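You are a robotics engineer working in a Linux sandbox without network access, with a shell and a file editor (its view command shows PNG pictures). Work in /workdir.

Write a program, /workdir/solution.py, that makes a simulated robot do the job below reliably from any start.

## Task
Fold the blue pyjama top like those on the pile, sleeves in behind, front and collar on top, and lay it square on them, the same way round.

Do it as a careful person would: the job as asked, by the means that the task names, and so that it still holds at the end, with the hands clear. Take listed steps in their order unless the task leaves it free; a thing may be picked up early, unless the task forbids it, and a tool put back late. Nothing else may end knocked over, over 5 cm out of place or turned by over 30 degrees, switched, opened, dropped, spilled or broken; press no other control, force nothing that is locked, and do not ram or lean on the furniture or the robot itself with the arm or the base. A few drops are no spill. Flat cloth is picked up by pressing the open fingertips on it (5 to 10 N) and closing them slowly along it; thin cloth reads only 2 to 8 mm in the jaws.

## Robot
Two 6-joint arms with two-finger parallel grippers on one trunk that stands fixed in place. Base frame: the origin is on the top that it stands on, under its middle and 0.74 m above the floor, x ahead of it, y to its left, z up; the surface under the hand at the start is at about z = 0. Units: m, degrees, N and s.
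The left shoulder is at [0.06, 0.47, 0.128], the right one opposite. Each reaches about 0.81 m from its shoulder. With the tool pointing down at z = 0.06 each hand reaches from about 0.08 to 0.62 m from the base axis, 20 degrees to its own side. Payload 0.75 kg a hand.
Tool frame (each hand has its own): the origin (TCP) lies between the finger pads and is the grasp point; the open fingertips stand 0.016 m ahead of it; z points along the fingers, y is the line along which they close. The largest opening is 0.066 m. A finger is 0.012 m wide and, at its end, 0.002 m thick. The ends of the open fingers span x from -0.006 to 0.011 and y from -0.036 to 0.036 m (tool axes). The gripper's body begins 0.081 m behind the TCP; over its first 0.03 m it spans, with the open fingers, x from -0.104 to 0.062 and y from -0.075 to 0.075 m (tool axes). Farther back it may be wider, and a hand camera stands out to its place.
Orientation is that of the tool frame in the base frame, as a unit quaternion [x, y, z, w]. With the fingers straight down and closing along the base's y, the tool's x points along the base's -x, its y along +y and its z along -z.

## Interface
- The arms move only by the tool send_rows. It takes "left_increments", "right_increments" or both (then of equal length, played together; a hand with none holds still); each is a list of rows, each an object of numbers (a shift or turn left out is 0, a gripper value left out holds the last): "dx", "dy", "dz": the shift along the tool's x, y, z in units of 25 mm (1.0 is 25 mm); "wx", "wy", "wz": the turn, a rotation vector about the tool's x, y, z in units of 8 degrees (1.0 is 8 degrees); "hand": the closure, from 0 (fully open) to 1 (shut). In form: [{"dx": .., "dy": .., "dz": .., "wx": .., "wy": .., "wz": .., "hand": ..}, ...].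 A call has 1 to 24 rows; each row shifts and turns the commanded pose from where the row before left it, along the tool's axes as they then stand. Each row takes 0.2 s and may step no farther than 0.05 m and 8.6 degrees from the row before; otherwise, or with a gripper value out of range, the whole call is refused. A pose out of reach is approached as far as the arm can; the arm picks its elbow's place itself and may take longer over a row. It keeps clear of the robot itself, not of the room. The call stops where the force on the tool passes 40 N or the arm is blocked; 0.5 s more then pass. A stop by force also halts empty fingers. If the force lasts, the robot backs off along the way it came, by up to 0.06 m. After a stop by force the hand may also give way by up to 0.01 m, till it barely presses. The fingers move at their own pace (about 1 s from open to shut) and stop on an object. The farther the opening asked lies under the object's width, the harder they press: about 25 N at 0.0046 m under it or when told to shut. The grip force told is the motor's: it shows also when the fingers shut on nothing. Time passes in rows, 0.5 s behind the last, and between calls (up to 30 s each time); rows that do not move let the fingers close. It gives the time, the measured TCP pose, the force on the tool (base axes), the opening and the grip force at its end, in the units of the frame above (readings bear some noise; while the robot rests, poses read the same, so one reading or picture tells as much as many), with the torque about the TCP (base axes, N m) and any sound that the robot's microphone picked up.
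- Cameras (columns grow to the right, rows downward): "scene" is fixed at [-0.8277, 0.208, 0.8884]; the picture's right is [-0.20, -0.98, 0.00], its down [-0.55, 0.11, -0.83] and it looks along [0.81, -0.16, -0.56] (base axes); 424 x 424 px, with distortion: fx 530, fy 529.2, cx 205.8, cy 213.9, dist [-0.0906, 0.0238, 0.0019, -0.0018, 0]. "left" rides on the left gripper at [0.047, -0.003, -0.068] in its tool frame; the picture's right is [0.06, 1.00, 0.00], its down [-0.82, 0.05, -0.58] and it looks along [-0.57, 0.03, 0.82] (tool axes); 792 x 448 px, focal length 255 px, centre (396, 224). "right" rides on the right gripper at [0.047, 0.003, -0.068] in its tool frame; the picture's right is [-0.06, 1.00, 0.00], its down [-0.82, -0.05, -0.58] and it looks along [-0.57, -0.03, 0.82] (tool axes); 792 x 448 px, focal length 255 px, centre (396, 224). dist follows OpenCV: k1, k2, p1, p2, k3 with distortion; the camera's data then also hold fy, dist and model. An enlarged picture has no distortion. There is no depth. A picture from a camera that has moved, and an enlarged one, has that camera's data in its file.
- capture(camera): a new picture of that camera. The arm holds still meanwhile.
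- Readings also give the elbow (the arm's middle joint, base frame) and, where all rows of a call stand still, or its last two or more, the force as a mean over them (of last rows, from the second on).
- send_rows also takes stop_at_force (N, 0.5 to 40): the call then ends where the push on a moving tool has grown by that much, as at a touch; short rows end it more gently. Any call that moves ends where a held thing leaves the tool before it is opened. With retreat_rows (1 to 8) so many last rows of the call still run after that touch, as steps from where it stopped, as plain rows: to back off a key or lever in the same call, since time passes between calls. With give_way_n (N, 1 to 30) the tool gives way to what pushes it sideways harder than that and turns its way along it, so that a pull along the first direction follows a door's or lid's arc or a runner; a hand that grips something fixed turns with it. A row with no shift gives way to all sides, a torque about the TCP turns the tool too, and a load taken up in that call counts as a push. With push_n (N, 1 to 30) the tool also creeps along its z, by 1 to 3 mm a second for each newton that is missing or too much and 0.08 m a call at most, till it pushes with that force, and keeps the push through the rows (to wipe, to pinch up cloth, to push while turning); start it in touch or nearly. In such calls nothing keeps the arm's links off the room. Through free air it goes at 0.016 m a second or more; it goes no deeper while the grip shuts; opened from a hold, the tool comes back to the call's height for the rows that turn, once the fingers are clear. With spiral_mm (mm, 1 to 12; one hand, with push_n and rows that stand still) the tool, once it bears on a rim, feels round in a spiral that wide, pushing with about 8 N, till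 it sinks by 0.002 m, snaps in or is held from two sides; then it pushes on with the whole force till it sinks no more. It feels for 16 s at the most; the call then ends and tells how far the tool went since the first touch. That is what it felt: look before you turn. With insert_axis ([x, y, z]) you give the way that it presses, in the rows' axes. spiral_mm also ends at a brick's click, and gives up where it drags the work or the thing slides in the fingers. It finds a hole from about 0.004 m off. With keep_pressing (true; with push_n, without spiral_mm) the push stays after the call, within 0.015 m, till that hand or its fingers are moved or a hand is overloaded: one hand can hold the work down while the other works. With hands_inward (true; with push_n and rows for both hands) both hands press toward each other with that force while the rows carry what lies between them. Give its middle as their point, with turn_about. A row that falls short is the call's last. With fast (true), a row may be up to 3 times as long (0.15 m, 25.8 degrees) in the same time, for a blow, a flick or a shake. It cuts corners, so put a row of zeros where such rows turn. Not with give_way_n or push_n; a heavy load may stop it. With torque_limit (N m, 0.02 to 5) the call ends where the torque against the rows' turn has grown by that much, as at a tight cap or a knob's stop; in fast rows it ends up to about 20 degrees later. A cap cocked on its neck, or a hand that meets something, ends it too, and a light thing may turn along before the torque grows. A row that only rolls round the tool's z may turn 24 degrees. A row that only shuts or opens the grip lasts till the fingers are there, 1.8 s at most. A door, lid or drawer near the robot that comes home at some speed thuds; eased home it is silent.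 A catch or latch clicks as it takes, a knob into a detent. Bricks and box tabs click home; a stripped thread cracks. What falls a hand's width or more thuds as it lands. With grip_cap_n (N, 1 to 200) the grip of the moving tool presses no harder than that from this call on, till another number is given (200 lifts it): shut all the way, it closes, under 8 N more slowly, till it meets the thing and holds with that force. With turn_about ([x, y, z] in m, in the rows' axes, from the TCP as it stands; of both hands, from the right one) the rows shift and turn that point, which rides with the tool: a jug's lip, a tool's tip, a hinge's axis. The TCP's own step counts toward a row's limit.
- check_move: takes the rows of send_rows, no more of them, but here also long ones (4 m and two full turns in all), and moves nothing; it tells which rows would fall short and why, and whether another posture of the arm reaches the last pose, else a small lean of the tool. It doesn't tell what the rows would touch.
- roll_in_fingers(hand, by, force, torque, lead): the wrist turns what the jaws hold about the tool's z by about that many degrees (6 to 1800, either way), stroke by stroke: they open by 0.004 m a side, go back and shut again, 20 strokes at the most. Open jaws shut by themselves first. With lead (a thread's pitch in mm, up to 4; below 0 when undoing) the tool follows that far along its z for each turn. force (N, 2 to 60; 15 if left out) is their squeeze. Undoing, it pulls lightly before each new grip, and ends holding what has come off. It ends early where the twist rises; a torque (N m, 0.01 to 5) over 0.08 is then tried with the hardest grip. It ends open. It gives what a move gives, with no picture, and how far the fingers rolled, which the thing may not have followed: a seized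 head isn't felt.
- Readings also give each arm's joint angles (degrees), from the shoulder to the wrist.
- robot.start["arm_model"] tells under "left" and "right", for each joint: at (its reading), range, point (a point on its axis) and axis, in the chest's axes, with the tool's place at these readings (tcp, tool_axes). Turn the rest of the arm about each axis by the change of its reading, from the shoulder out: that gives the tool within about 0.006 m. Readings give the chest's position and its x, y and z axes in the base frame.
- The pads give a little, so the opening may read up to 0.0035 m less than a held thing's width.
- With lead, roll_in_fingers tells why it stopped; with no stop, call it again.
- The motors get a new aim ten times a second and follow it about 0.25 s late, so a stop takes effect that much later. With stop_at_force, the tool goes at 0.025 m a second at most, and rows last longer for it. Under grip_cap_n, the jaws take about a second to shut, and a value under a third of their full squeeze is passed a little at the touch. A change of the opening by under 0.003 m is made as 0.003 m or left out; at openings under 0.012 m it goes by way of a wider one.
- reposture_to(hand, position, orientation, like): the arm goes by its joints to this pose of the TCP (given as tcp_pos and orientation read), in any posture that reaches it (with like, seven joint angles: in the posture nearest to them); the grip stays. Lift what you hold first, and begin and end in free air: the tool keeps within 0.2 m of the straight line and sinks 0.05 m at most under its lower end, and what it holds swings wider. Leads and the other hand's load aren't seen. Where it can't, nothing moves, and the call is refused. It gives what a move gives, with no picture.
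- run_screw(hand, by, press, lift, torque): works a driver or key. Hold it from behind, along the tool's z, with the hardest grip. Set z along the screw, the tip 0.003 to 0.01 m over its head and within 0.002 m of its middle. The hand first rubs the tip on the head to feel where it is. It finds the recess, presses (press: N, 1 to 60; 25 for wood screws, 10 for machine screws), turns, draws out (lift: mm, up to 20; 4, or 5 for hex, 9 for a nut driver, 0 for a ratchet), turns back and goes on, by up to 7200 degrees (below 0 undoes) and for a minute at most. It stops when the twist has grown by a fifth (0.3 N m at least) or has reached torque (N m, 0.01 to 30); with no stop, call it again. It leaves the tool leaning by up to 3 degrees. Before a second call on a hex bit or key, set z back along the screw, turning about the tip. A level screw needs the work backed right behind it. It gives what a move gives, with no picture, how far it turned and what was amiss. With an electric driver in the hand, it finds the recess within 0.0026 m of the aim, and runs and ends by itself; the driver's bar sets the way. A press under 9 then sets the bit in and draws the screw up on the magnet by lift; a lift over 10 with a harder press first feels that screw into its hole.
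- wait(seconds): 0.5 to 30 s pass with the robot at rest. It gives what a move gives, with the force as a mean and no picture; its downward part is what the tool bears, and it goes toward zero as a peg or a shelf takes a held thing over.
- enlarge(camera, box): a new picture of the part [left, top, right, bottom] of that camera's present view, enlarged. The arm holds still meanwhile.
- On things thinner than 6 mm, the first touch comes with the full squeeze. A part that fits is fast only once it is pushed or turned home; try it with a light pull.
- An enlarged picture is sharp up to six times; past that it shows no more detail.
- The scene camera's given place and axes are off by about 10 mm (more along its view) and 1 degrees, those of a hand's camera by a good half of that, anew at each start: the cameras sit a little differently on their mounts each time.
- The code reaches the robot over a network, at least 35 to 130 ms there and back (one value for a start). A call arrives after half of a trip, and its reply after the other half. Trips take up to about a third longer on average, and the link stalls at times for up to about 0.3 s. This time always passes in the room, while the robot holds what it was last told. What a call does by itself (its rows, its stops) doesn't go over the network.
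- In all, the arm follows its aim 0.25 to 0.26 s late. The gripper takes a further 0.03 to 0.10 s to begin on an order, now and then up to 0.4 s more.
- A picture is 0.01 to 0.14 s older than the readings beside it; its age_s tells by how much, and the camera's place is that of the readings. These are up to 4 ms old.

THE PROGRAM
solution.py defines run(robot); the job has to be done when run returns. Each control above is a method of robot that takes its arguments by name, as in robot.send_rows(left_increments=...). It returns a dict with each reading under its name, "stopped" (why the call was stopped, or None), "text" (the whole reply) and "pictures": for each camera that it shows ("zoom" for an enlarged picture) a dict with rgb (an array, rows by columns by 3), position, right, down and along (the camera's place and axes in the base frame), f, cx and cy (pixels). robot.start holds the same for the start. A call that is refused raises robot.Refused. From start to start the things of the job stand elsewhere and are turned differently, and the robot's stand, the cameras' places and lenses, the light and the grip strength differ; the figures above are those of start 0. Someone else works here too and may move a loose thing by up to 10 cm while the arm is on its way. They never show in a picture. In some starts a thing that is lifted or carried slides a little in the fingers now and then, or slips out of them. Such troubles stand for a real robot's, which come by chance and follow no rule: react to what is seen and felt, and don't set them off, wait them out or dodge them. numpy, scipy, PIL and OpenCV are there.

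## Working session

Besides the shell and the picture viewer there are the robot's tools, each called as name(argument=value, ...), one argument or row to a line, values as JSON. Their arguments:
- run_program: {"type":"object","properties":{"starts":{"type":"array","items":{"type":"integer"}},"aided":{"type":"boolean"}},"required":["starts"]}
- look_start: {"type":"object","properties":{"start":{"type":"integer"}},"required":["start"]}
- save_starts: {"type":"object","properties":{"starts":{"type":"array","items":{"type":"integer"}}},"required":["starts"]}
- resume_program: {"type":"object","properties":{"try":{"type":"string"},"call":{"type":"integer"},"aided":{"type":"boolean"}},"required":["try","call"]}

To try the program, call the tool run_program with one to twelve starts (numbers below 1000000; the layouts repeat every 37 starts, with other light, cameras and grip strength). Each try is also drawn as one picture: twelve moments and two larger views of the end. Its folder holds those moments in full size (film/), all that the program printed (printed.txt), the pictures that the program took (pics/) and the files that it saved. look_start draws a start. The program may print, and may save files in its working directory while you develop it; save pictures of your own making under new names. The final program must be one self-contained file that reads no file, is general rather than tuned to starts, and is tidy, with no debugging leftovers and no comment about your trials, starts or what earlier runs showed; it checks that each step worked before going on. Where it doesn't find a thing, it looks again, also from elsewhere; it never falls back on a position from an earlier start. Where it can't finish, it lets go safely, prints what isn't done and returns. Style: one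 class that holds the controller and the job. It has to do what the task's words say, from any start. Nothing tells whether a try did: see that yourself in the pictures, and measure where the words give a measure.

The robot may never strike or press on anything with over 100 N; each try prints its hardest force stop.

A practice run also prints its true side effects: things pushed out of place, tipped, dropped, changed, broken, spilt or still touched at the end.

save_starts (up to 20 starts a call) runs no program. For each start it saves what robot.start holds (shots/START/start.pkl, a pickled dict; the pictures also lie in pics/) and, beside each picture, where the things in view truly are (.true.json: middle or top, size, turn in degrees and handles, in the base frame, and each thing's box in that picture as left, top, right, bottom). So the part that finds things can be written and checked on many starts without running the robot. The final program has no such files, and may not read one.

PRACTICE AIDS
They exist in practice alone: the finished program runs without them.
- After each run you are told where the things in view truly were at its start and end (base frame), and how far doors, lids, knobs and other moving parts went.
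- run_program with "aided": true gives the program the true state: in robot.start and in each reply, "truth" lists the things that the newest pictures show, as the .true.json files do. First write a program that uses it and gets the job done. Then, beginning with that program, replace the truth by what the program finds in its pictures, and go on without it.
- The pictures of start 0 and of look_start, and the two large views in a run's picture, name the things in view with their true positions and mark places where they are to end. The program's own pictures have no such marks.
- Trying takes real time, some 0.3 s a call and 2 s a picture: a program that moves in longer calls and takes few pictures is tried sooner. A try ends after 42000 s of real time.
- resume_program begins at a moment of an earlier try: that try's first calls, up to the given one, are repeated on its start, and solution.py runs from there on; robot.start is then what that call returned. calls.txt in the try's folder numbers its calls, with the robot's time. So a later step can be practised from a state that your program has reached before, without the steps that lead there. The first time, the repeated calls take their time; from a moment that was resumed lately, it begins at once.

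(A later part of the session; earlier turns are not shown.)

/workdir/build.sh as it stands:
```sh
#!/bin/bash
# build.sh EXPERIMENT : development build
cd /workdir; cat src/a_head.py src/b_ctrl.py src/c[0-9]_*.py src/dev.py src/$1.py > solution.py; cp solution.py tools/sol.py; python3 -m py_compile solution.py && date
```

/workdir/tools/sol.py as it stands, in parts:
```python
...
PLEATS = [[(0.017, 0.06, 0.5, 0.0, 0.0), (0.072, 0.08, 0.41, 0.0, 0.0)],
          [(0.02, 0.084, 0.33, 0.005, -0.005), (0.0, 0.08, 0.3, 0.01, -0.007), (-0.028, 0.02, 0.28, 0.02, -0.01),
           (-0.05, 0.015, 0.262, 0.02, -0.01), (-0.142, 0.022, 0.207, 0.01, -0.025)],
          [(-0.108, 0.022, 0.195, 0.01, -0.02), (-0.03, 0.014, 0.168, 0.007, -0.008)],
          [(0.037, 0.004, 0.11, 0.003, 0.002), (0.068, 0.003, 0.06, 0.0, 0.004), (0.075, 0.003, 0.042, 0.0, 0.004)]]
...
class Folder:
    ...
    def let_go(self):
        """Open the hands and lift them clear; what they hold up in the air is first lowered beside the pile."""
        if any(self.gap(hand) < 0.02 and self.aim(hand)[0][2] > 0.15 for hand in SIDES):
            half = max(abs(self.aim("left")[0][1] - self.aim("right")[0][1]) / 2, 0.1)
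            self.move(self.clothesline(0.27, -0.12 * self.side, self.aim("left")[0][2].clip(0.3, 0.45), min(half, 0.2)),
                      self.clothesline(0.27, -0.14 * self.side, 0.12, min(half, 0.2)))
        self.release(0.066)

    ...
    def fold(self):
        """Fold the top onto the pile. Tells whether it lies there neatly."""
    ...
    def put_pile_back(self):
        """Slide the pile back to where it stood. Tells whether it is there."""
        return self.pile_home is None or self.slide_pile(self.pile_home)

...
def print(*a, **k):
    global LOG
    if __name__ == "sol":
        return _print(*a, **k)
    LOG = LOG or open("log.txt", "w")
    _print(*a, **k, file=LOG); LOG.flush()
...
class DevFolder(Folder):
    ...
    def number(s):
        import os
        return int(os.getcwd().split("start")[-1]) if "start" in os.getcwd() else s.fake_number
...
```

View /workdir/v/n.png

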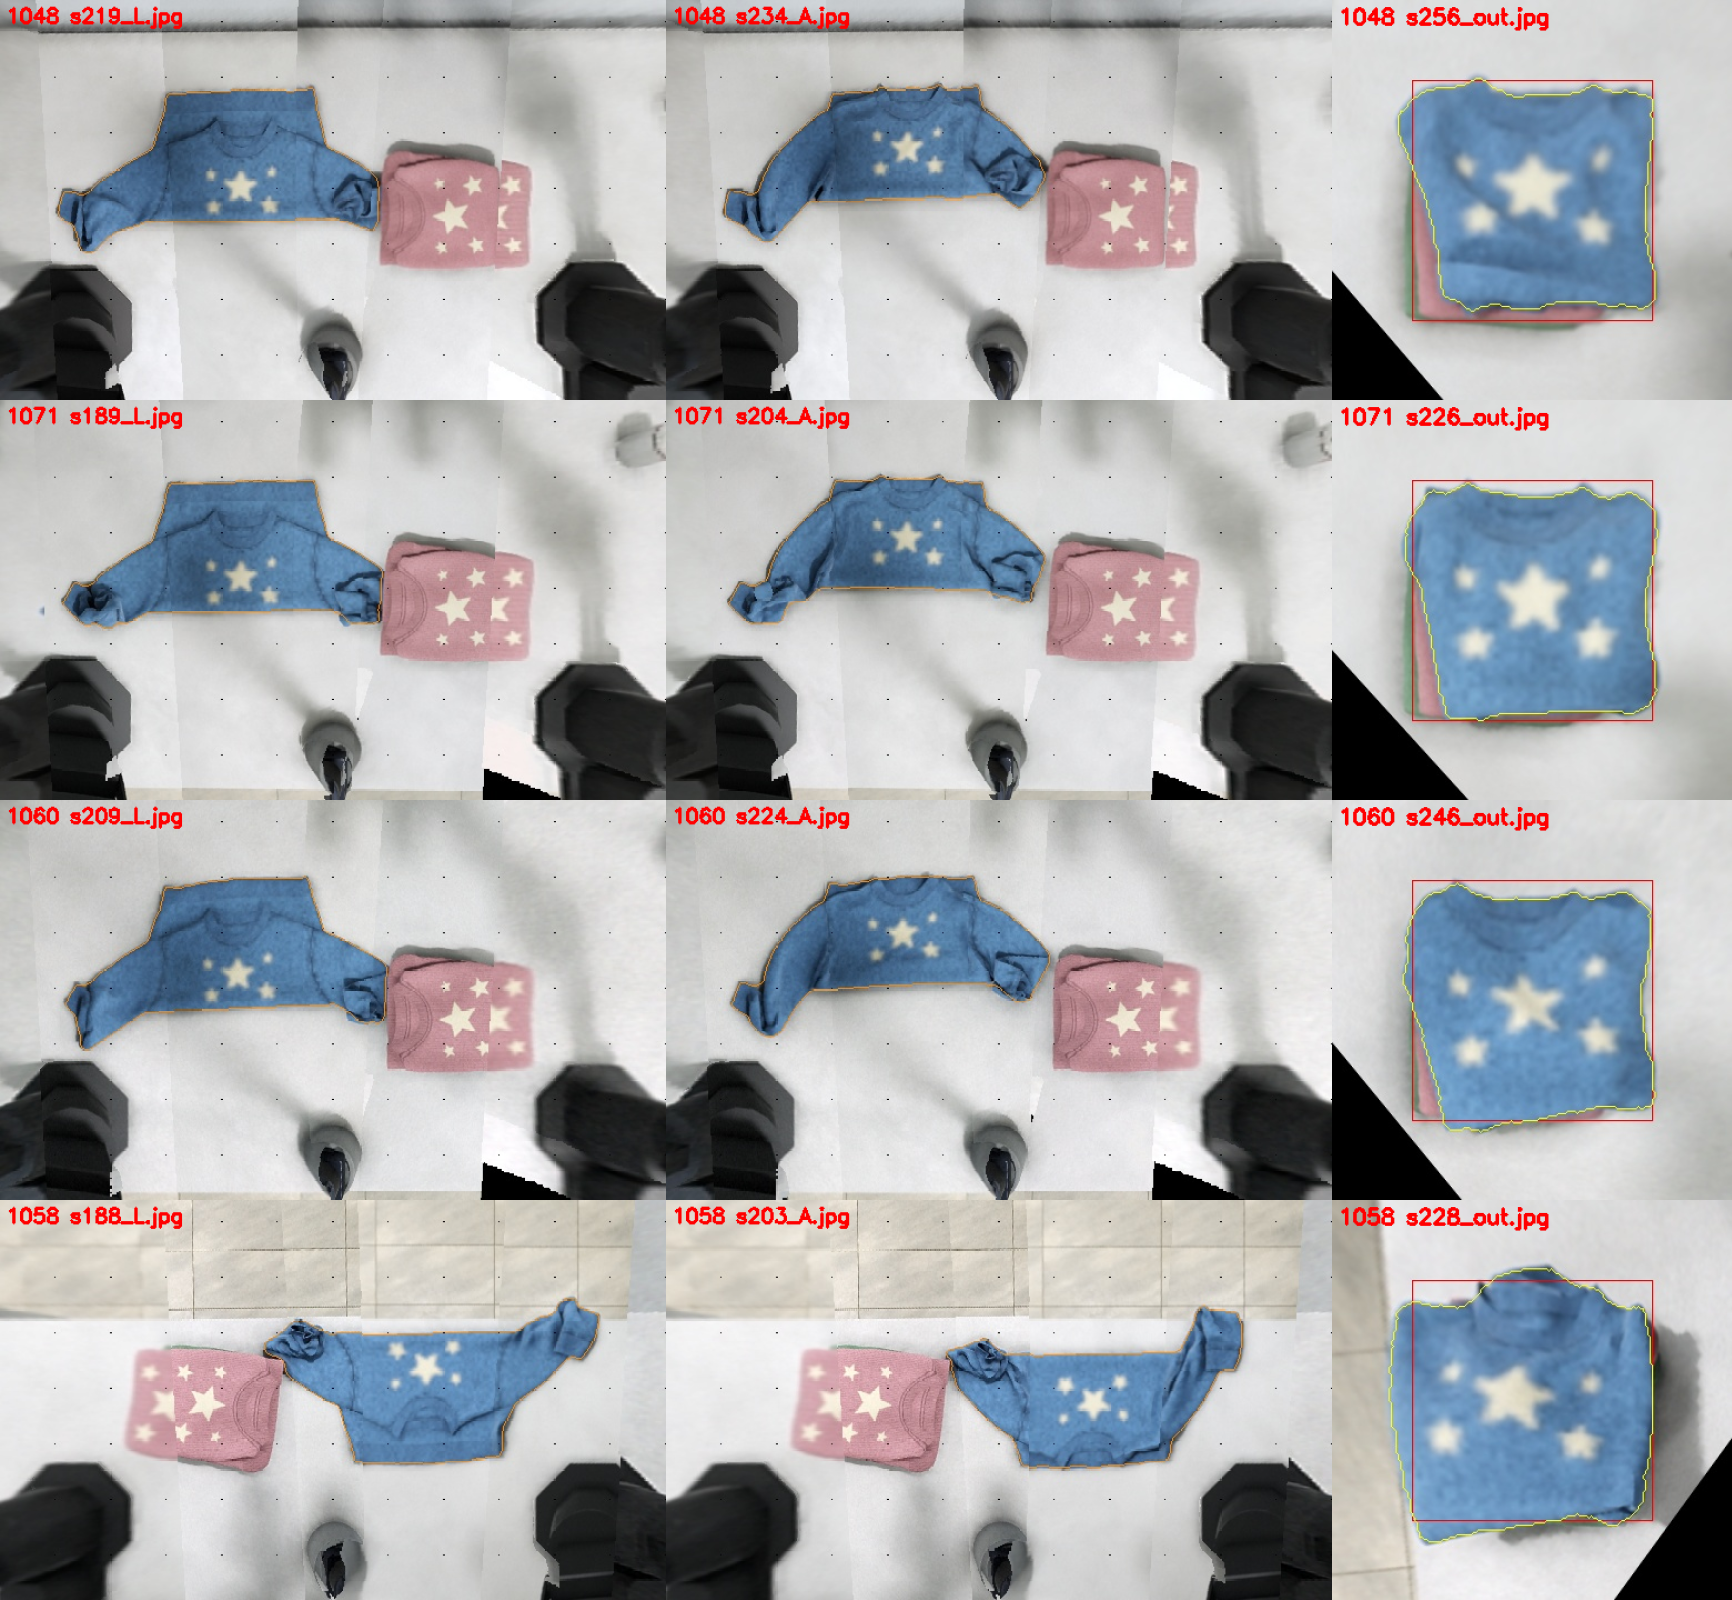

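```bash
cd /workdir && cat > src/e24.py <<'E'
def varied(across, skew):
    P = [list(stage) for stage in PLEATS]
    for (i, j), w in (((1, 3), 0.4), ((1, 4), 1.0), ((2, 0), 1.0), ((2, 1), 0.4)):
        a, o, z, t, k = P[i][j]; P[i][j] = (a + w * across, o, z, t, k + w * skew)
    return dict(PLEATS=P)
VARS = [dict(), varied(0.01, 0.0), varied(0.0, -0.02), varied(0.0, -0.035)]
PLAN = {629 + l: VARS[v] for l, v in ((11, 0), (13, 1), (25, 0), (22, 1), (33, 0), (2, 1), (24, 2), (12, 3), (35, 2), (10, 3), (0, 2), (18, 3))}
def experiment(f):
    V = PLAN.get(f.number(), {}); globals().update(V); print(V); f.tag = "heap"
    try:
        print("NEAT", f.fold())
    except GiveUp:
        print(traceback.format_exc()); f.let_go()
    print("BACK", f.put_pile_back()); f.finish()
E
./build.sh e24 && for v in 2 3; do VAR=$v python3 tools/t12.py 24 12 35 10 2>&1 | cut -c1-200; done; VAR=3 V=1 python3 tools/t12.py 24 | grep carry | cut -c1-190
```

```text
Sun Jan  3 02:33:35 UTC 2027
24 -1 ok [ 0.273 -0.187 -7.117] t 206 cpu 6 [] []
12 -1 ok [ 0.286 -0.209  0.992] t 210 cpu 6 [] []
35 -1 ok [ 0.266 -0.193 -3.936] t 209 cpu 6 [] []
10 -1 ok [ 0.261 -0.215  5.007] t 210 cpu 5 [] []
24 -1 ok [ 0.273 -0.187 -7.117] t 206 cpu 5 [] []
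12 -1 ok [ 0.286 -0.209  0.992] t 210 cpu 5 [] []
35 -1 ok [ 0.266 -0.193 -3.936] t 209 cpu 5 [] []
10 -1 ok [ 0.261 -0.215  5.007] t 211 cpu 5 [] []
      carry l [0.445 0.076 0.08 ] lean  10/ 10 cant   5 q [  42.   47.   43.   11.   93. -134.] r [0.3   0.065 0.08 ] lean  35/ 35 cant   0 q [ 77.  42.  60. -35.  71.  82.]
      carry l [0.44  0.058 0.2  ] lean   5/ 10 cant  20 q [  41.   36.   43.   18.   90. -134.] r [0.295 0.047 0.2  ] lean  35/ 35 cant   0 q [ 77.  35.  48. -33.  85.  72.]
      carry l [0.439 0.034 0.28 ] lean   0/ 10 cant  30 q [  45.   28.   43.   10.   81. -110.] r [ 0.307 -0.025  0.28 ] lean  35/ 35 cant  -0 q [ 71.  12.  70. -26.  74.  49.]
      carry l [0.409 0.017 0.36 ] lean  10/ 10 cant  40 q [ 50.  22.  41.   8.  76. -89.] r [ 0.304 -0.083  0.36 ] lean  35/ 35 cant   0 q [ 63.   0.  70. -11.  77.  18.]
      carry l [ 0.355 -0.001  0.44 ] lean  25/ 10 cant  50 q [ 60.  14.  45.  -5.  67. -65.] r [ 0.298 -0.134  0.44 ] lean  35/ 35 cant  -0 q [ 50.  -0.  53.  10.  94. -14.]
      carry l [ 0.283 -0.024  0.54 ] lean  40/ 10 cant  70 q [ 75.  11.  41. -30.  59. -53.] r [ 0.265 -0.168  0.54 ] lean  45/ 35 cant -25 q [ 53.  -6.  43.   6.  93. -38.]
      carry l [ 0.293 -0.066  0.585] lean  44/ 10 cant  96 q [ 75.  16.  40. -41.  37. -60.] r [ 0.275 -0.21   0.585] lean  45/ 35 cant -45 q [ 54. -11.  43.  -5.  88. -52.]
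      carry l [ 0.303 -0.067  0.55 ] lean  35/ 10 cant  90 q [ 77.  18.  40. -54.  46. -46.] r [ 0.285 -0.211  0.55 ] lean  40/ 35 cant -35 q [ 50.  -9.  44.  -1.  94. -47.]
      carry l [ 0.36  -0.054  0.46 ] lean  35/ 10 cant  65 q [ 67.  19.  44. -27.  53. -50.] r [ 0.342 -0.198  0.46 ] lean  35/ 35 cant -15 q [ 36.  -3.  53.  16.  96. -45.]
      carry l [ 0.311 -0.044  0.378] lean  25/ 10 cant  45 q [ 72.  19.  48. -26.  70. -36.] r [ 0.288 -0.187  0.383] lean  35/ 35 cant  -5 q [ 40. -14.  81.  20.  84. -41.]
      carry l [ 0.292 -0.046  0.345] lean  25/ 10 cant  30 q [ 70.  23.  43. -13.  79. -35.] r [ 0.267 -0.188  0.355] lean  35/ 35 cant  -0 q [ 40. -18.  89.  23.  82. -40.]
      carry l [ 0.258 -0.103  0.32 ] lean  35/ 10 cant  25 q [ 72.  26.  44.  -5.  68. -33.] r [ 0.23  -0.244  0.34 ] lean  35/ 35 cant  -0 q [ 35. -30. 102.  25.  83. -45.]
      carry l [ 0.242 -0.107  0.302] lean  35/ 10 cant  20 q [ 73.  26.  46.  -1.  68. -31.] r [ 0.201 -0.244  0.322] lean  35/ 35 cant  -0 q [ 40. -35. 109.  23.  80. -41.]
      carry l [ 0.169 -0.095  0.252] lean  25/ 10 cant  10 q [ 80.  27.  49.  -1.  77. -20.] r [ 0.093 -0.219  0.262] lean  35/ 35 cant  -0 q [ 82. -43. 125.   0.  64.  -1.]
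      carry l [ 0.2   -0.098  0.24 ] lean  25/ 10 cant   5 q [ 74.  31.  44.   5.  79. -24.] r [ 0.129 -0.224  0.25 ] lean  35/ 35 cant  -0 q [ 67. -43. 127.  10.  62. -18.]
      carry l [ 0.261 -0.109  0.215] lean  25/ 10 cant  15 q [ 71.  34.  46.  -2.  71. -29.] r [ 0.221 -0.248  0.222] lean  35/ 35 cant  -0 q [ 35. -34. 128.  28.  64. -55.]
      carry l [ 0.314 -0.125  0.159] lean  25/ 10 cant  20 q [ 68.  40.  47.  -4.  62. -33.] r [ 0.299 -0.269  0.162] lean  35/ 35 cant  -0 q [ 20. -20. 129.  37.  59. -79.]
      carry l [ 0.344 -0.13   0.11 ] lean  25/ 10 cant  20 q [ 65.  45.  47.  -3.  57. -35.] r [ 0.33  -0.274  0.11 ] lean  35/ 35 cant  -0 q [ 17. -10. 130.  42.  52. -90.]
      carry l [ 0.351 -0.131  0.092] lean  25/ 10 cant  20 q [ 65.  47.  47.  -3.  54. -36.] r [ 0.337 -0.275  0.092] lean  35/ 35 cant  -0 q [ 16.  -6. 131.  44.  49. -94.]
```

run_program(
  starts=[640,642,654,651,662,631,653,641,664,639,629,647],
  aided=true,
)

```text
start 640: the program ran to its end; ended at 379 s after 294 calls; force stops 0; side effects: none; picture: runs/043_start640/film.png
truly, at the start (base frame, m): blue pyjama top middle [0.237, 0.094, 0.028], its own corners (two of the hem, then the upper outer ends) [[0.217, 0.0, 0.004], [0.195, 0.209, 0.002], [0.245, 0.109, 0.001], [0.26, 0.097, 0.001]], the middle of its top edge [0.167, 0.123, 0.002], 16% lying open; folded pink pyjama top middle [0.295, 0.448, 0.039], turned 77.0 degrees; folded green pyjama top middle [0.283, 0.438, 0.013], turned 74.0 degrees
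truly, at the end (base frame, m): blue pyjama top middle [0.319, 0.449, 0.067], its own corners (two of the hem, then the upper outer ends) [[0.294, 0.435, 0.055], [0.338, 0.47, 0.061], [0.266, 0.519, 0.055], [0.227, 0.39, 0.057]], the middle of its top edge [0.214, 0.475, 0.058], 22% lying open; folded pink pyjama top middle [0.299, 0.456, 0.039], turned 79.0 degrees; folded green pyjama top middle [0.293, 0.449, 0.013], turned 79.0 degrees

start 642: the program ran to its end; ended at 449 s after 361 calls; force stops 0; side effects: none; picture: runs/043_start642/film.png
truly, at the start (base frame, m): blue pyjama top middle [0.308, 0.023, 0.028], its own corners (two of the hem, then the upper outer ends) [[0.283, -0.07, 0.004], [0.271, 0.14, 0.002], [0.317, 0.038, 0.001], [0.331, 0.025, 0.001]], the middle of its top edge [0.239, 0.056, 0.002], 16% lying open; folded pink pyjama top middle [0.319, 0.517, 0.039], turned 111.0 degrees; folded green pyjama top middle [0.329, 0.498, 0.013], turned 108.0 degrees
truly, at the end (base frame, m): blue pyjama top middle [0.346, 0.53, 0.067], its own corners (two of the hem, then the upper outer ends) [[0.361, 0.493, 0.054], [0.342, 0.543, 0.064], [0.271, 0.567, 0.054], [0.292, 0.454, 0.063]], the middle of its top edge [0.239, 0.508, 0.058], 23% lying open; folded pink pyjama top middle [0.324, 0.531, 0.039], turned 112.0 degrees; folded green pyjama top middle [0.335, 0.518, 0.013], turned 112.0 degrees
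truly, parts that move: dial turns from 0 (shut) to 355 (open) degrees: 0 at the start, 0 to 0 on the way, 0 at the end

start 654: the program ran to its end; ended at 583 s after 432 calls; force stops 0; side effects: none; picture: runs/043_start654/film.png
truly, at the start (base frame, m): blue pyjama top middle [0.304, 0.0, 0.028], its own corners (two of the hem, then the upper outer ends) [[0.28, -0.093, 0.004], [0.266, 0.117, 0.002], [0.312, 0.015, 0.001], [0.327, 0.003, 0.001]], the middle of its top edge [0.235, 0.032, 0.002], 16% lying open; folded pink pyjama top middle [0.327, 0.395, 0.039], turned 59.0 degrees; folded green pyjama top middle [0.311, 0.392, 0.013], turned 56.0 degrees
truly, at the end (base frame, m): blue pyjama top middle [0.328, 0.391, 0.068], its own corners (two of the hem, then the upper outer ends) [[0.3, 0.341, 0.056], [0.354, 0.42, 0.062], [0.301, 0.467, 0.057], [0.247, 0.37, 0.053]], the middle of its top edge [0.239, 0.45, 0.059], 21% lying open; folded pink pyjama top middle [0.314, 0.402, 0.039], turned 59.0 degrees; folded green pyjama top middle [0.305, 0.402, 0.013], turned 61.0 degrees
truly, parts that move: dial turns from 0 (shut) to 355 (open) degrees: 0 at the start, 0 to 0 on the way, 0 at the end

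start 651: the program ran to its end; ended at 370 s after 301 calls; force stops 0; side effects: none; picture: runs/043_start651/film.png
truly, at the start (base frame, m): blue pyjama top middle [0.153, -0.102, 0.028], its own corners (two of the hem, then the upper outer ends) [[0.118, -0.191, 0.004], [0.129, 0.018, 0.002], [0.163, -0.088, 0.001], [0.176, -0.102, 0.001]], the middle of its top edge [0.088, -0.062, 0.002], 16% lying open; folded pink pyjama top middle [0.156, 0.224, 0.039], turned 109.0 degrees; folded green pyjama top middle [0.166, 0.205, 0.013], turned 106.0 degrees
truly, at the end (base frame, m): blue pyjama top middle [0.159, 0.231, 0.067], its own corners (two of the hem, then the upper outer ends) [[0.185, 0.186, 0.056], [0.105, 0.259, 0.063], [0.087, 0.252, 0.056], [0.131, 0.123, 0.053]], the middle of its top edge [0.066, 0.188, 0.059], 22% lying open; folded pink pyjama top middle [0.144, 0.224, 0.039], turned 115.0 degrees; folded green pyjama top middle [0.158, 0.207, 0.013], turned 109.0 degrees
truly, parts that move: dial turns from 0 (shut) to 355 (open) degrees: 0 at the start, 0 to 0 on the way, 0 at the end
^^^^^^^^^^^^^^^^^^^^^^^^^^^^^^^^^^^^^^^^^^^^^^^^^^^^^^^^^^^^^^^^^^^^^^^^^^
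  File "solution.py", line 743, in settle_at
    self.travel(poses, 0.0)
    ~~~~~~~~~~~^^^^^^^^^^^^
  File "solution.py", line 658, in travel
    raise RuntimeError("the arms are blocked")
RuntimeError: the arms are blocked

start 662: the program ran to its end; ended at 396 s after 301 calls; force stops 0; side effects: none; picture: runs/043_start662/film.png
truly, at the start (base frame, m): blue pyjama top middle [0.142, -0.128, 0.028], its own corners (two of the hem, then the upper outer ends) [[0.104, -0.216, 0.004], [0.122, -0.007, 0.002], [0.152, -0.114, 0.001], [0.165, -0.129, 0.001]], the middle of its top edge [0.079, -0.086, 0.002], 15% lying open
truly, at the end (base frame, m): blue pyjama top middle [0.076, 0.24, 0.066], its own corners (two of the hem, then the upper outer ends) [[0.088, 0.2, 0.054], [0.093, 0.25, 0.06], [0.006, 0.294, 0.053], [-0.009, 0.147, 0.053]], the middle of its top edge [-0.033, 0.237, 0.059], 24% lying open; folded pink pyjama top middle [0.059, 0.241, 0.039], turned 96.0 degrees; folded green pyjama top middle [0.068, 0.227, 0.013], turned 93.0 degrees
^^^^^^^^^^^^^^^^^^^^^^^^^^^^^^^^^^^^^^^^^^^^^^^^^^^^^^^^^^^^^^^^^^^^^^^^^^
  File "solution.py", line 743, in settle_at
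    self.travel(poses, 0.0)
    ~~~~~~~~~~~^^^^^^^^^^^^
  File "solution.py", line 658, in travel
    raise RuntimeError("the arms are blocked")
RuntimeError: the arms are blocked

start 631: the program ran to its end; ended at 449 s after 334 calls; force stops 0; side effects: none; picture: runs/043_start631/film.png
truly, at the start (base frame, m): blue pyjama top middle [0.185, -0.13, 0.028], its own corners (two of the hem, then the upper outer ends) [[0.204, -0.223, 0.004], [0.101, -0.04, 0.002], [0.187, -0.112, 0.001], [0.205, -0.117, 0.001]], the middle of its top edge [0.109, -0.13, 0.002], 15% lying open; folded pink pyjama top middle [0.228, 0.276, 0.039], turned 74.0 degrees; folded green pyjama top middle [0.215, 0.268, 0.013], turned 71.0 degrees
truly, at the end (base frame, m): blue pyjama top middle [0.238, 0.268, 0.068], its own corners (two of the hem, then the upper outer ends) [[0.207, 0.197, 0.055], [0.236, 0.271, 0.059], [0.206, 0.325, 0.059], [0.167, 0.29, 0.071]], the middle of its top edge [0.146, 0.304, 0.069], 20% lying open; folded pink pyjama top middle [0.225, 0.276, 0.039], turned 70.0 degrees; folded green pyjama top middle [0.221, 0.268, 0.013], turned 69.0 degrees
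truly, parts that move: dial turns from 0 (shut) to 355 (open) degrees: 0 at the start, 0 to 0 on the way, 0 at the end

start 653: the program ran to its end; ended at 399 s after 321 calls; force stops 0; side effects: none; picture: runs/043_start653/film.png
truly, at the start (base frame, m): blue pyjama top middle [0.176, 0.076, 0.028], its own corners (two of the hem, then the upper outer ends) [[0.178, 0.172, 0.004], [0.24, -0.028, 0.002], [0.171, 0.06, 0.001], [0.154, 0.068, 0.001]], the middle of its top edge [0.25, 0.061, 0.002], 15% lying open; kitchen timer middle [0.548, -0.64, 0.017], turned -105.0 degrees; folded pink pyjama top middle [0.255, -0.26, 0.039], turned -111.0 degrees; folded green pyjama top middle [0.269, -0.253, 0.013], turned -114.0 degrees
truly, at the end (base frame, m): blue pyjama top middle [0.244, -0.266, 0.067], its own corners (two of the hem, then the upper outer ends) [[0.278, -0.234, 0.055], [0.22, -0.296, 0.066], [0.293, -0.329, 0.063], [0.335, -0.209, 0.058]], the middle of its top edge [0.341, -0.309, 0.057], 21% lying open; dial middle [0.548, -0.64, 0.048], turned to 0.0 degrees (shut 0.0, open 355.0); folded pink pyjama top middle [0.257, -0.277, 0.039], turned -106.0 degrees; kitchen timer middle [0.548, -0.64, 0.017], turned -105.0 degrees; folded green pyjama top middle [0.26, -0.273, 0.013], turned -107.0 degrees
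truly, parts that move: dial turns from 0 (shut) to 355 (open) degrees: 0 at the start, 0 to 0 on the way, 0 at the end

start 641: the program ran to its end; ended at 399 s after 314 calls; force stops 0; side effects: none; picture: runs/043_start641/film.png
truly, at the start (base frame, m): blue pyjama top middle [0.086, 0.14, 0.028], its own corners (two of the hem, then the upper outer ends) [[0.085, 0.236, 0.004], [0.152, 0.037, 0.002], [0.081, 0.124, 0.001], [0.064, 0.132, 0.001]], the middle of its top edge [0.161, 0.127, 0.002], 15% lying open; dial middle [0.448, -0.64, 0.048], turned to 0.0 degrees (shut 0.0, open 355.0); kitchen timer middle [0.448, -0.64, 0.017], turned -105.0 degrees; folded pink pyjama top middle [0.119, -0.229, 0.039], turned -92.0 degrees; folded green pyjama top middle [0.125, -0.216, 0.013], turned -94.0 degrees
truly, at the end (base frame, m): blue pyjama top middle [0.118, -0.225, 0.068], its own corners (two of the hem, then the upper outer ends) [[0.137, -0.178, 0.056], [0.087, -0.274, 0.053], [0.183, -0.284, 0.056], [0.195, -0.16, 0.063]], the middle of its top edge [0.221, -0.229, 0.043], 21% lying open; folded pink pyjama top middle [0.118, -0.23, 0.039], turned -92.0 degrees; folded green pyjama top middle [0.123, -0.225, 0.013], turned -96.0 degrees; dial middle [0.448, -0.64, 0.048], turned to 0.0 degrees (shut 0.0, open 355.0); kitchen timer middle [0.448, -0.64, 0.017], turned -105.0 degrees
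truly, parts that move: dial turns from 0 (shut) to 355 (open) degrees: 0 at the start, 0 to 0 on the way, 0 at the end
SIDES}); s.save("end", np.hstack(ims)); pickle.dump((views, s.pile, s.true_pile(), s.blue()), open(f"v{s.robot.n:03d}.pkl", "wb"))
    ~~~~~~~~^^^^^^^^^^^^^^^^^^^^^^^^^^^^^^^^
  File "solution.py", line 658, in travel
    raise RuntimeError("the arms are blocked")
RuntimeError: the arms are blocked

start 664: the program ran to its end; ended at 319 s after 267 calls; force stops 0; side effects: none; picture: runs/043_start664/film.png
truly, at the start (base frame, m): blue pyjama top middle [0.154, 0.159, 0.028], its own corners (two of the hem, then the upper outer ends) [[0.186, 0.249, 0.004], [0.182, 0.04, 0.002], [0.144, 0.145, 0.001], [0.131, 0.158, 0.001]], the middle of its top edge [0.22, 0.121, 0.002], 16% lying open; dial middle [0.548, -0.54, 0.048], turned to 0.0 degrees (shut 0.0, open 355.0); kitchen timer middle [0.548, -0.54, 0.017], turned -105.0 degrees; folded pink pyjama top middle [0.249, -0.135, 0.039], turned -64.0 degrees; folded green pyjama top middle [0.241, -0.116, 0.013], turned -67.0 degrees
truly, at the end (base frame, m): blue pyjama top middle [0.229, -0.151, 0.069], its own corners (two of the hem, then the upper outer ends) [[0.176, -0.145, 0.055], [0.229, -0.183, 0.063], [0.326, -0.177, 0.054], [0.276, -0.078, 0.053]], the middle of its top edge [0.319, -0.099, 0.058], 21% lying open; dial middle [0.548, -0.54, 0.048], turned to 0.0 degrees (shut 0.0, open 355.0); kitchen timer middle [0.548, -0.54, 0.017], turned -105.0 degrees
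truly, parts that move: dial turns from 0 (shut) to 355 (open) degrees: 0 at the start, 0 to 0 on the way, 0 at the end

start 639: the program ran to its end; ended at 491 s after 364 calls; force stops 0; side effects: none; picture: runs/043_start639/film.png
truly, at the start (base frame, m): blue pyjama top middle [0.174, 0.05, 0.028], its own corners (two of the hem, then the upper outer ends) [[0.204, 0.141, 0.004], [0.205, -0.069, 0.002], [0.165, 0.035, 0.001], [0.151, 0.049, 0.001]], the middle of its top edge [0.241, 0.014, 0.002], 16% lying open; dial middle [0.548, -0.64, 0.048], turned to 0.0 degrees (shut 0.0, open 355.0); kitchen timer middle [0.548, -0.64, 0.017], turned -105.0 degrees; folded pink pyjama top middle [0.206, -0.266, 0.039], turned -61.0 degrees; folded green pyjama top middle [0.199, -0.246, 0.013], turned -64.0 degrees
truly, at the end (base frame, m): blue pyjama top middle [0.21, -0.263, 0.067], its own corners (two of the hem, then the upper outer ends) [[0.196, -0.213, 0.057], [0.206, -0.302, 0.054], [0.292, -0.256, 0.056], [0.211, -0.151, 0.053]], the middle of its top edge [0.293, -0.193, 0.048], 23% lying open; dial middle [0.548, -0.64, 0.048], turned to 0.0 degrees (shut 0.0, open 355.0); kitchen timer middle [0.548, -0.64, 0.017], turned -105.0 degrees; folded pink pyjama top middle [0.22, -0.263, 0.039], turned -44.0 degrees
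truly, parts that move: dial turns from 0 (shut) to 355 (open) degrees: 0 at the start, 0 to 0 on the way, 0 at the end

start 629: the program ran to its end; ended at 362 s after 299 calls; force stops 0; side effects: none; picture: runs/043_start629/film.png
truly, at the start (base frame, m): blue pyjama top middle [0.176, 0.142, 0.028], its own corners (two of the hem, then the upper outer ends) [[0.2, 0.235, 0.004], [0.214, 0.025, 0.002], [0.168, 0.127, 0.001], [0.153, 0.139, 0.001]], the middle of its top edge [0.245, 0.11, 0.002], 16% lying open; dial middle [0.548, -0.64, 0.048], turned to 0.0 degrees (shut 0.0, open 355.0); kitchen timer middle [0.548, -0.64, 0.017], turned -105.0 degrees; folded pink pyjama top middle [0.159, -0.26, 0.039], turned -100.0 degrees; folded green pyjama top middle [0.171, -0.25, 0.013], turned -103.0 degrees
truly, at the end (base frame, m): blue pyjama top middle [0.165, -0.252, 0.068], its own corners (two of the hem, then the upper outer ends) [[0.185, -0.212, 0.056], [0.15, -0.298, 0.061], [0.222, -0.322, 0.059], [0.252, -0.198, 0.056]], the middle of its top edge [0.271, -0.277, 0.056], 21% lying open; dial middle [0.548, -0.64, 0.048], turned to 0.0 degrees (shut 0.0, open 355.0); kitchen timer middle [0.548, -0.64, 0.017], turned -105.0 degrees; folded pink pyjama top middle [0.18, -0.263, 0.039], turned -101.0 degrees
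truly, parts that move: dial turns from 0 (shut) to 355 (open) degrees: 0 at the start, 0 to 0 on the way, 0 at the end

start 647: the program ran to its end; ended at 519 s after 393 calls; force stops 0; side effects: none; picture: runs/043_start647/film.png
truly, at the start (base frame, m): blue pyjama top middle [0.151, 0.181, 0.028], its own corners (two of the hem, then the upper outer ends) [[0.16, 0.276, 0.004], [0.206, 0.072, 0.002], [0.145, 0.165, 0.001], [0.128, 0.175, 0.001]], the middle of its top edge [0.224, 0.16, 0.002], 15% lying open; dial middle [0.548, -0.54, 0.048], turned to 0.0 degrees (shut 0.0, open 355.0); kitchen timer middle [0.548, -0.54, 0.017], turned -105.0 degrees; folded pink pyjama top middle [0.138, -0.242, 0.039], turned -75.0 degrees; folded green pyjama top middle [0.129, -0.223, 0.013], turned -78.0 degrees
truly, at the end (base frame, m): blue pyjama top middle [0.136, -0.218, 0.067], its own corners (two of the hem, then the upper outer ends) [[0.133, -0.175, 0.056], [0.124, -0.243, 0.058], [0.216, -0.244, 0.059], [0.193, -0.133, 0.053]], the middle of its top edge [0.244, -0.192, 0.053], 22% lying open; dial middle [0.548, -0.54, 0.048], turned to 0.0 degrees (shut 0.0, open 355.0); kitchen timer middle [0.548, -0.54, 0.017], turned -105.0 degrees
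truly, parts that move: dial turns from 0 (shut) to 355 (open) degrees: 0 at the start, 0 to 0 on the way, 0 at the end
```

```bash
cd /workdir && ls -d runs/042* 2>/dev/null | head -3; for s in 640 642 654 651 662 631 653 641 664 639 629 647; do f=runs/043_start$s/log.txt; echo "== $s L$((s%37)) pushes $(awk '/^push/{n++} /^SLID/{printf "%d ",n; n=0}' $f) $(grep -h '^NEAT\|^BACK' $f | tr '\n' ' ')"; grep -h "TOP\|sides\|TUCK\|RESULT\|!!\|   #" $f | grep -v "held thing" | sed 's/.origin.*\]\],//; s/ pile .*//' | cut -c1-210; done
```

```text
== 640 L11 pushes 5 3  NEAT True BACK True 
TOP { 'length': 0.234, 'star': 0.064}
TOP { 'length': 0.206, 'star': 0.089}
TOP { 'length': 0.204, 'star': 0.088}
RESULT corners [[-107, 72], [-97, -78], [93, -104], [102, 87]] own [[-22, 1], [20, -36], [56, 43], [-77, 59], [5, 86]] centre [[-3, -21]] 0.068 top 0.108 open 0.22
   sides [(-6, 105, 103), (-60, 94, 87), (-28, 113, 100), (-30, 113, 102)]
RESULT corners [[95, -102], [100, 90], [-106, 70], [-95, -82]] own [[-22, 1], [21, -36], [56, 44], [-79, 58], [2, 87]] centre [[-3, -21]] 0.067 top 0.107 open 0.22
== 642 L13 pushes 8 6  NEAT True BACK True 
TOP { 'length': 0.228, 'star': 0.065}
TOP { 'length': 0.2, 'star': 0.092}
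TOP { 'length': 0.2, 'star': 0.092}
RESULT corners [[-98, 86], [-97, -99], [87, -106], [99, 83]] own [[-48, -20], [5, -21], [53, 37], [-59, 60], [11, 87]] centre [[-8, -19]] 0.067 top 0.093 open 0.23
   sides [(4, 104, 102), (46, 97, 85), (14, 114, 109), (-34, 110, 97)]
TUCK [ 3.    -0.034  0.11   0.097  0.058]
   sides [(4, 105, 103), (38, 99, 85), (14, 114, 108), (80, 101, 95)]
RESULT corners [[-97, -100], [84, -107], [99, 81], [-100, 86]] own [[-49, -20], [4, -21], [53, 36], [-59, 59], [11, 87]] centre [[-9, -20]] 0.067 top 0.094 open 0.23
== 654 L25 pushes 5 7  NEAT True BACK True 
TOP { 'length': 0.232, 'star': 0.062}
TOP { 'length': 0.18, 'star': 0.072}
TOP { 'length': 0.182, 'star': 0.074}
TOP None
TOP None
TOP { 'length': 0.238, 'star': 0.053}
TOP { 'length': 0.204, 'star': 0.089}
RESULT corners [[-94, 63], [-81, -87], [98, -102], [102, 99]] own [[-58, -21], [37, -26], [50, 45], [-62, 40], [3, 89]] centre [[1, -18]] 0.068 top 0.103 open 0.22
   sides [(8, 103, 103), (-78, 100, 92), (-12, 105, 91), (-40, 105, 94)]
RESULT corners [[85, -104], [101, 97], [-88, 72], [-78, -95]] own [[-59, -19], [36, -25], [49, 45], [-62, 41], [3, 89]] centre [[-2, -18]] 0.068 top 0.101 open 0.21
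== 651 L22 pushes 3 3  NEAT True BACK True 
TOP { 'length': 0.232, 'star': 0.063}
TOP { 'length': 0.204, 'star': 0.088}
   #216 send_rows ['fast']: left hand out of reach, approached as far as the arm can: row 21 (row 21: the arm would meet the other arm; short by 0.005 m and 1.0 degrees)
RESULT corners [[-92, 82], [-86, -112], [88, -100], [91, 99]] own [[-51, -21], [49, 21], [51, 39], [-86, 55], [1, 85]] centre [[1, -17]] 0.067 top 0.092 open 0.23
   sides [(-26, 103, 100), (-80, 104, 92), (-52, 113, 100), (-68, 108, 95)]
TUCK [ 3.    -0.068  0.108  0.095  0.058]
   sides [(-20, 103, 100), (-80, 104, 92), (-50, 112, 98), (-32, 98, 93)]
   !! #299 separation 0.313 clearance -0.036
   #299 send_rows ['fast']: right hand out of reach, approached as far as the arm can: row 15 (row 15: the arm would meet the robot's body; short by 0.042 m and 5.0 degrees)
   !! #300 separation 0.313 clearance -0.036
   #300 send_rows ['fast']: right hand out of reach, approached as far as the arm can: row 14 (row 14: the arm would meet the robot's body; short by 0.038 m and 5.0 degrees)
   !! #301 separation 0.313 clearance -0.036
   #301 send_rows ['fast']: right hand out of reach, approached as far as the arm can: row 14 (row 14: the arm would meet the robot's body; short by 0.04 m and 5.0 degrees)
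== 662 L33 pushes 4 3  NEAT True BACK True 
   #184 send_rows []: right hand out of reach, approached as far as the arm can: row 6 (row 6: the arm can't take that pose from this posture; short by 0.006 m and 1.0 degrees)
TOP { 'length': 0.234, 'star': 0.061}
TOP { 'length': 0.196, 'star': 0.089}
RESULT corners [[-115, 76], [-87, -97], [92, -95], [95, 95]] own [[-43, -26], [6, -36], [59, 48], [-86, 78], [6, 91]] centre [[-3, -18]] 0.066 top 0.092 open 0.24
   sides [(20, 106, 103), (-80, 104, 96), (-48, 110, 100), (-36, 113, 93)]
TUCK [ 3.    -0.036  0.113  0.093  0.058]
   sides [(36, 106, 102), (-22, 105, 96), (-48, 110, 100), (-34, 101, 92)]
   !! #299 separation 0.239 clearance -0.036
   #299 send_rows ['fast']: right hand out of reach, approached as far as the arm can: row 19 (row 19: the arm would meet the robot's body; short by 0.052 m and 5.0 degrees)
   !! #300 separation 0.237 clearance -0.036
   #300 send_rows ['fast']: right hand out of reach, approached as far as the arm can: row 20 (row 20: the arm would meet the robot's body; short by 0.035 m and 3.0 degrees)
   !! #301 separation 0.238 clearance -0.036
   #301 send_rows ['fast']: right hand out of reach, approached as far as the arm can: row 20 (row 20: the arm would meet the robot's body; short by 0.047 m and 4.0 degrees)
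== 631 L2 pushes 6 3  NEAT False BACK True 
TOP { 'length': 0.234, 'star': 0.059}
TOP { 'length': 0.196, 'star': 0.089}
RESULT corners [[-76, 76], [-62, -115], [99, -99], [96, 87]] own [[-80, -9], [-1, -11], [41, 36], [-7, 61], [1, 84]] centre [[-3, -14]] 0.069 top 0.113 open 0.2
   sides [(-46, 105, 99), (-76, 93, 85), (18, 97, 79), (-36, 115, 102)]
TUCK [ 3.    -0.036  0.115  0.102  0.058]
   sides [(-44, 109, 103), (-74, 103, 94), (8, 92, 75), (-30, 105, 91)]
TUCK [ 3.    -0.042  0.105  0.091  0.062]
   sides [(-44, 108, 103), (-74, 103, 94), (6, 94, 76), (-18, 107, 90)]
TUCK [ 3.    -0.006  0.107  0.09   0.059]
   sides [(-42, 108, 103), (-70, 103, 94), (8, 94, 76), (-18, 107, 88)]
RESULT corners [[98, -100], [94, 86], [-77, 74], [-61, -112]] own [[-80, -10], [-1, -12], [40, 35], [-7, 59], [-1, 84]] centre [[-3, -15]] 0.068 top 0.111 open 0.2
== 653 L24 pushes 4 3  NEAT True BACK True 
TOP { 'length': 0.23, 'star': 0.062}
TOP { 'length': 0.196, 'star': 0.09}
RESULT corners [[-82, 92], [-77, -102], [93, -97], [92, 87]] own [[-46, 8], [29, -29], [41, 49], [-86, 56], [9, 89]] centre [[-5, -17]] 0.067 top 0.095 open 0.21
   sides [(-74, 104, 98), (32, 103, 91), (-54, 99, 86), (-28, 110, 95)]
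TUCK [ 3.    -0.028  0.11   0.095  0.058]
   sides [(-78, 104, 97), (-10, 101, 91), (-54, 99, 86), (-24, 110, 95)]
TUCK [ 3.    -0.036  0.11   0.095  0.062]
   sides [(-78, 104, 97), (32, 103, 91), (-54, 99, 86), (-26, 108, 94)]
TUCK [ 3.    -0.014  0.108  0.094  0.059]
   sides [(-80, 104, 97), (32, 103, 91), (-54, 99, 86), (-28, 106, 94)]
RESULT corners [[84, -100], [93, 87], [-83, 93], [-82, -95]] own [[-47, 8], [28, -30], [40, 49], [-87, 56], [8, 90]] centre [[-7, -16]] 0.067 top 0.096 open 0.21
== 641 L12 pushes 3 4  NEAT True BACK True 
TOP { 'length': 0.234, 'star': 0.06}
TOP { 'length': 0.194, 'star': 0.09}
RESULT corners [[-81, 110], [-82, -83], [86, -89], [85, 101]] own [[-53, 18], [46, -29], [52, 65], [-72, 75], [-4, 104]] centre [[-5, 0]] 0.069 top 0.099 open 0.21
   sides [(72, 104, 97), (74, 114, 97), (-40, 99, 84), (66, 86, 83)]
   #308 send_rows []: left hand out of reach, approached as far as the arm can: row 2 (row 2: joint 6 at its end (1 is at the shoulder); short by 0.033 m and 1.0 degrees)
   #311 send_rows []: left hand out of reach, approached as far as the arm can: row 1 (row 1: joint 6 at its end (1 is at the shoulder); short by 0.02 m and 3.0 degrees)
   #312 send_rows ['fast']: left hand out of reach, approached as far as the arm can: row 1 (row 1: joint 6 at its end (1 is at the shoulder); short by 0.079 m and 13.0 degrees)
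   #313 send_rows ['fast']: left hand out of reach, approached as far as the arm can: row 1 (row 1: joint 6 at its end (1 is at the shoulder); short by 0.079 m and 13.0 degrees)
   #314 send_rows ['fast']: left hand out of reach, approached as far as the arm can: row 1 (row 1: joint 6 at its end (1 is at the shoulder); short by 0.076 m and 13.0 degrees)
== 664 L35 pushes 2 2  NEAT True BACK True 
TOP { 'length': 0.234, 'star': 0.062}
TOP { 'length': 0.198, 'star': 0.09}
RESULT corners [[-97, 79], [-78, -98], [88, -93], [99, 85]] own [[-32, -61], [27, -32], [67, 56], [-44, 59], [-4, 87]] centre [[-2, -17]] 0.069 top 0.1 open 0.21
   sides [(40, 104, 98), (-46, 95, 87), (-58, 94, 84), (-54, 99, 95)]
RESULT corners [[-78, -98], [85, -95], [99, 86], [-98, 79]] own [[-32, -60], [27, -31], [67, 57], [-44, 60], [-5, 88]] centre [[-2, -16]] 0.069 top 0.099 open 0.21
== 639 L10 pushes 3 14  NEAT True BACK True 
TOP { 'length': 0.236, 'star': 0.063}
TOP { 'length': 0.2, 'star': 0.091}
RESULT corners [[-96, 102], [-82, -90], [82, -92], [93, 93]] own [[-53, 20], [16, -38], [48, 54], [-85, 74], [5, 102]] centre [[-7, -6]] 0.067 top 0.102 open 0.22
   sides [(38, 103, 98), (58, 109, 94), (-54, 102, 83), (-32, 103, 89)]
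RESULT corners [[-80, -90], [82, -93], [95, 92], [-97, 100]] own [[-52, 19], [17, -38], [47, 55], [-84, 74], [4, 101]] centre [[-7, -7]] 0.067 top 0.102 open 0.23
== 629 L0 pushes 3 3  NEAT True BACK True 
TOP { 'length': 0.234, 'star': 0.061}
TOP { 'length': 0.194, 'star': 0.092}
RESULT corners [[-95, 79], [-91, -82], [82, -103], [94, 83]] own [[-50, -6], [41, -22], [51, 52], [-83, 54], [-3, 90]] centre [[-7, -17]] 0.068 top 0.107 open 0.21
   sides [(56, 103, 93), (46, 100, 89), (-44, 113, 92), (68, 100, 92)]
TUCK [ 2.    -0.044  0.113  0.092  0.058]
   sides [(56, 103, 93), (50, 102, 89), (-16, 97, 90), (68, 101, 92)]
RESULT corners [[77, -105], [94, 81], [-94, 82], [-93, -82]] own [[-51, -5], [40, -23], [50, 52], [-78, 58], [-4, 92]] centre [[-8, -17]] 0.068 top 0.106 open 0.21
== 647 L18 pushes 3 12  NEAT True BACK True 
TOP { 'length': 0.23, 'star': 0.063}
TOP { 'length': 0.196, 'star': 0.092}
RESULT corners [[-114, 77], [-80, -102], [84, -96], [59, 109]] own [[-51, 5], [9, -29], [46, 55], [-80, 78], [8, 101]] centre [[-10, -9]] 0.067 top 0.1 open 0.22
   sides [(60, 104, 95), (28, 103, 98), (-66, 111, 86), (-26, 110, 90)]
TUCK [ 3.    -0.026  0.11   0.09   0.058]
   sides [(60, 104, 94), (36, 103, 98), (-66, 111, 86), (-62, 101, 89)]
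TUCK [ 2.    -0.066  0.111  0.086  0.058]
   sides [(58, 104, 94), (70, 114, 101), (-24, 92, 86), (-48, 100, 89)]
RESULT corners [[-79, -100], [84, -103], [93, 83], [-81, 108]] own [[-50, 6], [9, -29], [46, 55], [-65, 78], [9, 101]] centre [[-9, -8]] 0.067 top 0.099 open 0.22
```

```bash
cd /workdir && cat tools/tv.py tools/edges.py tools/pk.py
```

```text
"""tv.py RUN k out starts: the top views of the k-th end picture, large"""
import sys,glob,cv2; sys.path.insert(0,'/workdir/tools')
from pk import sheet
run,k,out=sys.argv[1],int(sys.argv[2]),sys.argv[3]; ims=[]
for s in sys.argv[4:]:
    fs=sorted(glob.glob(f'/workdir/runs/{run}_start{s}/s*_end.jpg'))
    if not fs: continue
    im=cv2.imread(fs[min(k,len(fs)-1)])[20:320,20:320].copy(); cv2.putText(im,s,(3,16),0,0.6,(0,0,255),2); ims.append(im)
sheet(ims,out,310)
"""edges.py RUN k [starts]: outline of the packet in the pile's frame from the k-th end view (mm)"""
import sys,glob,pickle,re; sys.path.insert(0,'/workdir/tools')
from sol import *
BS=(0,3,6,10,12,16,18,19,23,24,34,35)
def measure(f):
    views,pile,tp,b=pickle.load(open(f,'rb')); v=views[0]
    g=np.stack(np.meshgrid(np.arange(-170,170),np.arange(-170,170)),-1)*0.001
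    yaw=tp[2] if np.any(tp) else pile[2]
    px=project(v,at(g@rot(2,yaw)[:2,:2].T+pile[:2],0.064))[0].astype('f4')
    rgb=cv2.remap(v['rgb'].astype('f4')/v['white'],px,None,cv2.INTER_LINEAR)
    m=largest_blob(opened(ndimage.binary_fill_holes(closed(opened(blue_mask(rgb),1),14)),3)); c=g[m]
    # shift so that the outline's diagonal extremes agree with the truth
    d=np.zeros(2)
    if b:
        tc=(np.array(b['corners'])[:,:2]-tp[:2])@rot(2,tp[2])[:2,:2]; rim=cv2.convexHull(c.astype('f4'))[:,0]
        for _ in range(5): d=d+np.median([t-(rim+d)[np.linalg.norm(rim+d-t,axis=1).argmin()] for t in tc],0)
    c=c+d
    ex=lambda ax,w:np.array(extent(c,ax,w))*1000
    r=dict(far=[ex(0,y)[0] for y in (-.07,0,.06)],near=[ex(0,y)[1] for y in (-.07,0,.06)],fold=[ex(1,x)[0] for x in (-.05,0,.07)],collar=[ex(1,x)[1] for x in (-.07,0,.07)],box=np.r_[c.min(0),c.max(0)]*1000,d=d*1000)
    return r,b
if __name__=="__main__":
    run,k=sys.argv[1],int(sys.argv[2])
    for s in sys.argv[3:] or [d.split('start')[-1] for d in sorted(glob.glob(f'/workdir/runs/{run}_start*'))]:
        fs=sorted(glob.glob(f'/workdir/runs/{run}_start{s}/v*.pkl'))
        if not fs: print(s,'none'); continue
        r,b=measure(fs[min(k,len(fs)-1)])
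        print(s,'B' if int(s)%37 in BS else 'A',*[f"{a} {' '.join(f'{x:4.0f}' for x in v)} |" for a,v in r.items()],b and b['top_z'])
"""pk.py RUN tags height out starts... : tag or tag#k (k-th) or tag* (all)."""
import sys,glob; sys.path.insert(0,'/workdir/tools')
from mont import mont
import cv2
def pick(run,s,tags,crop=(90,510,30,330)):
    out=[]
    for t in tags:
        every=t.endswith('*'); t,_,k=t.rstrip('*').partition('#')
        fs=sorted(glob.glob(f'/workdir/runs/{run}_start{s}/s*_{t}.jpg'))
        for f in (fs if every else fs[int(k or 0):][:1]):
            im=cv2.imread(f)
            if im.shape[1]==600: im=im[crop[2]:crop[3], crop[0]:crop[1]].copy()
            k=im.shape[0]/360
            cv2.putText(im,f"{s} {f.split('/')[-1][1:-4]}",(3,int(18*k)),0,0.6*k,(0,0,255),1+int(k>1.5))
            out.append((f,im))
    return [im for f,im in sorted(out,key=lambda a:a[0])]
def sheet(ims,out,h,W=1900):
    rows=[[]]; w=0
    for im in ims:
        if im is None: rows.append([]); w=0; continue
        iw=im.shape[1]*h/im.shape[0]
        if w+iw>W: rows.append([]); w=0
        rows[-1].append(im); w+=iw
    mont(rows,f'/workdir/v/{out}.png',h)
if __name__=="__main__":
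    run,tags,h,out=sys.argv[1],sys.argv[2].split(','),int(sys.argv[3]),sys.argv[4]
    sheet(sum([pick(run,s,tags)+([None] if len(tags)>2 else []) for s in sys.argv[5:]],[]),out,h)
```

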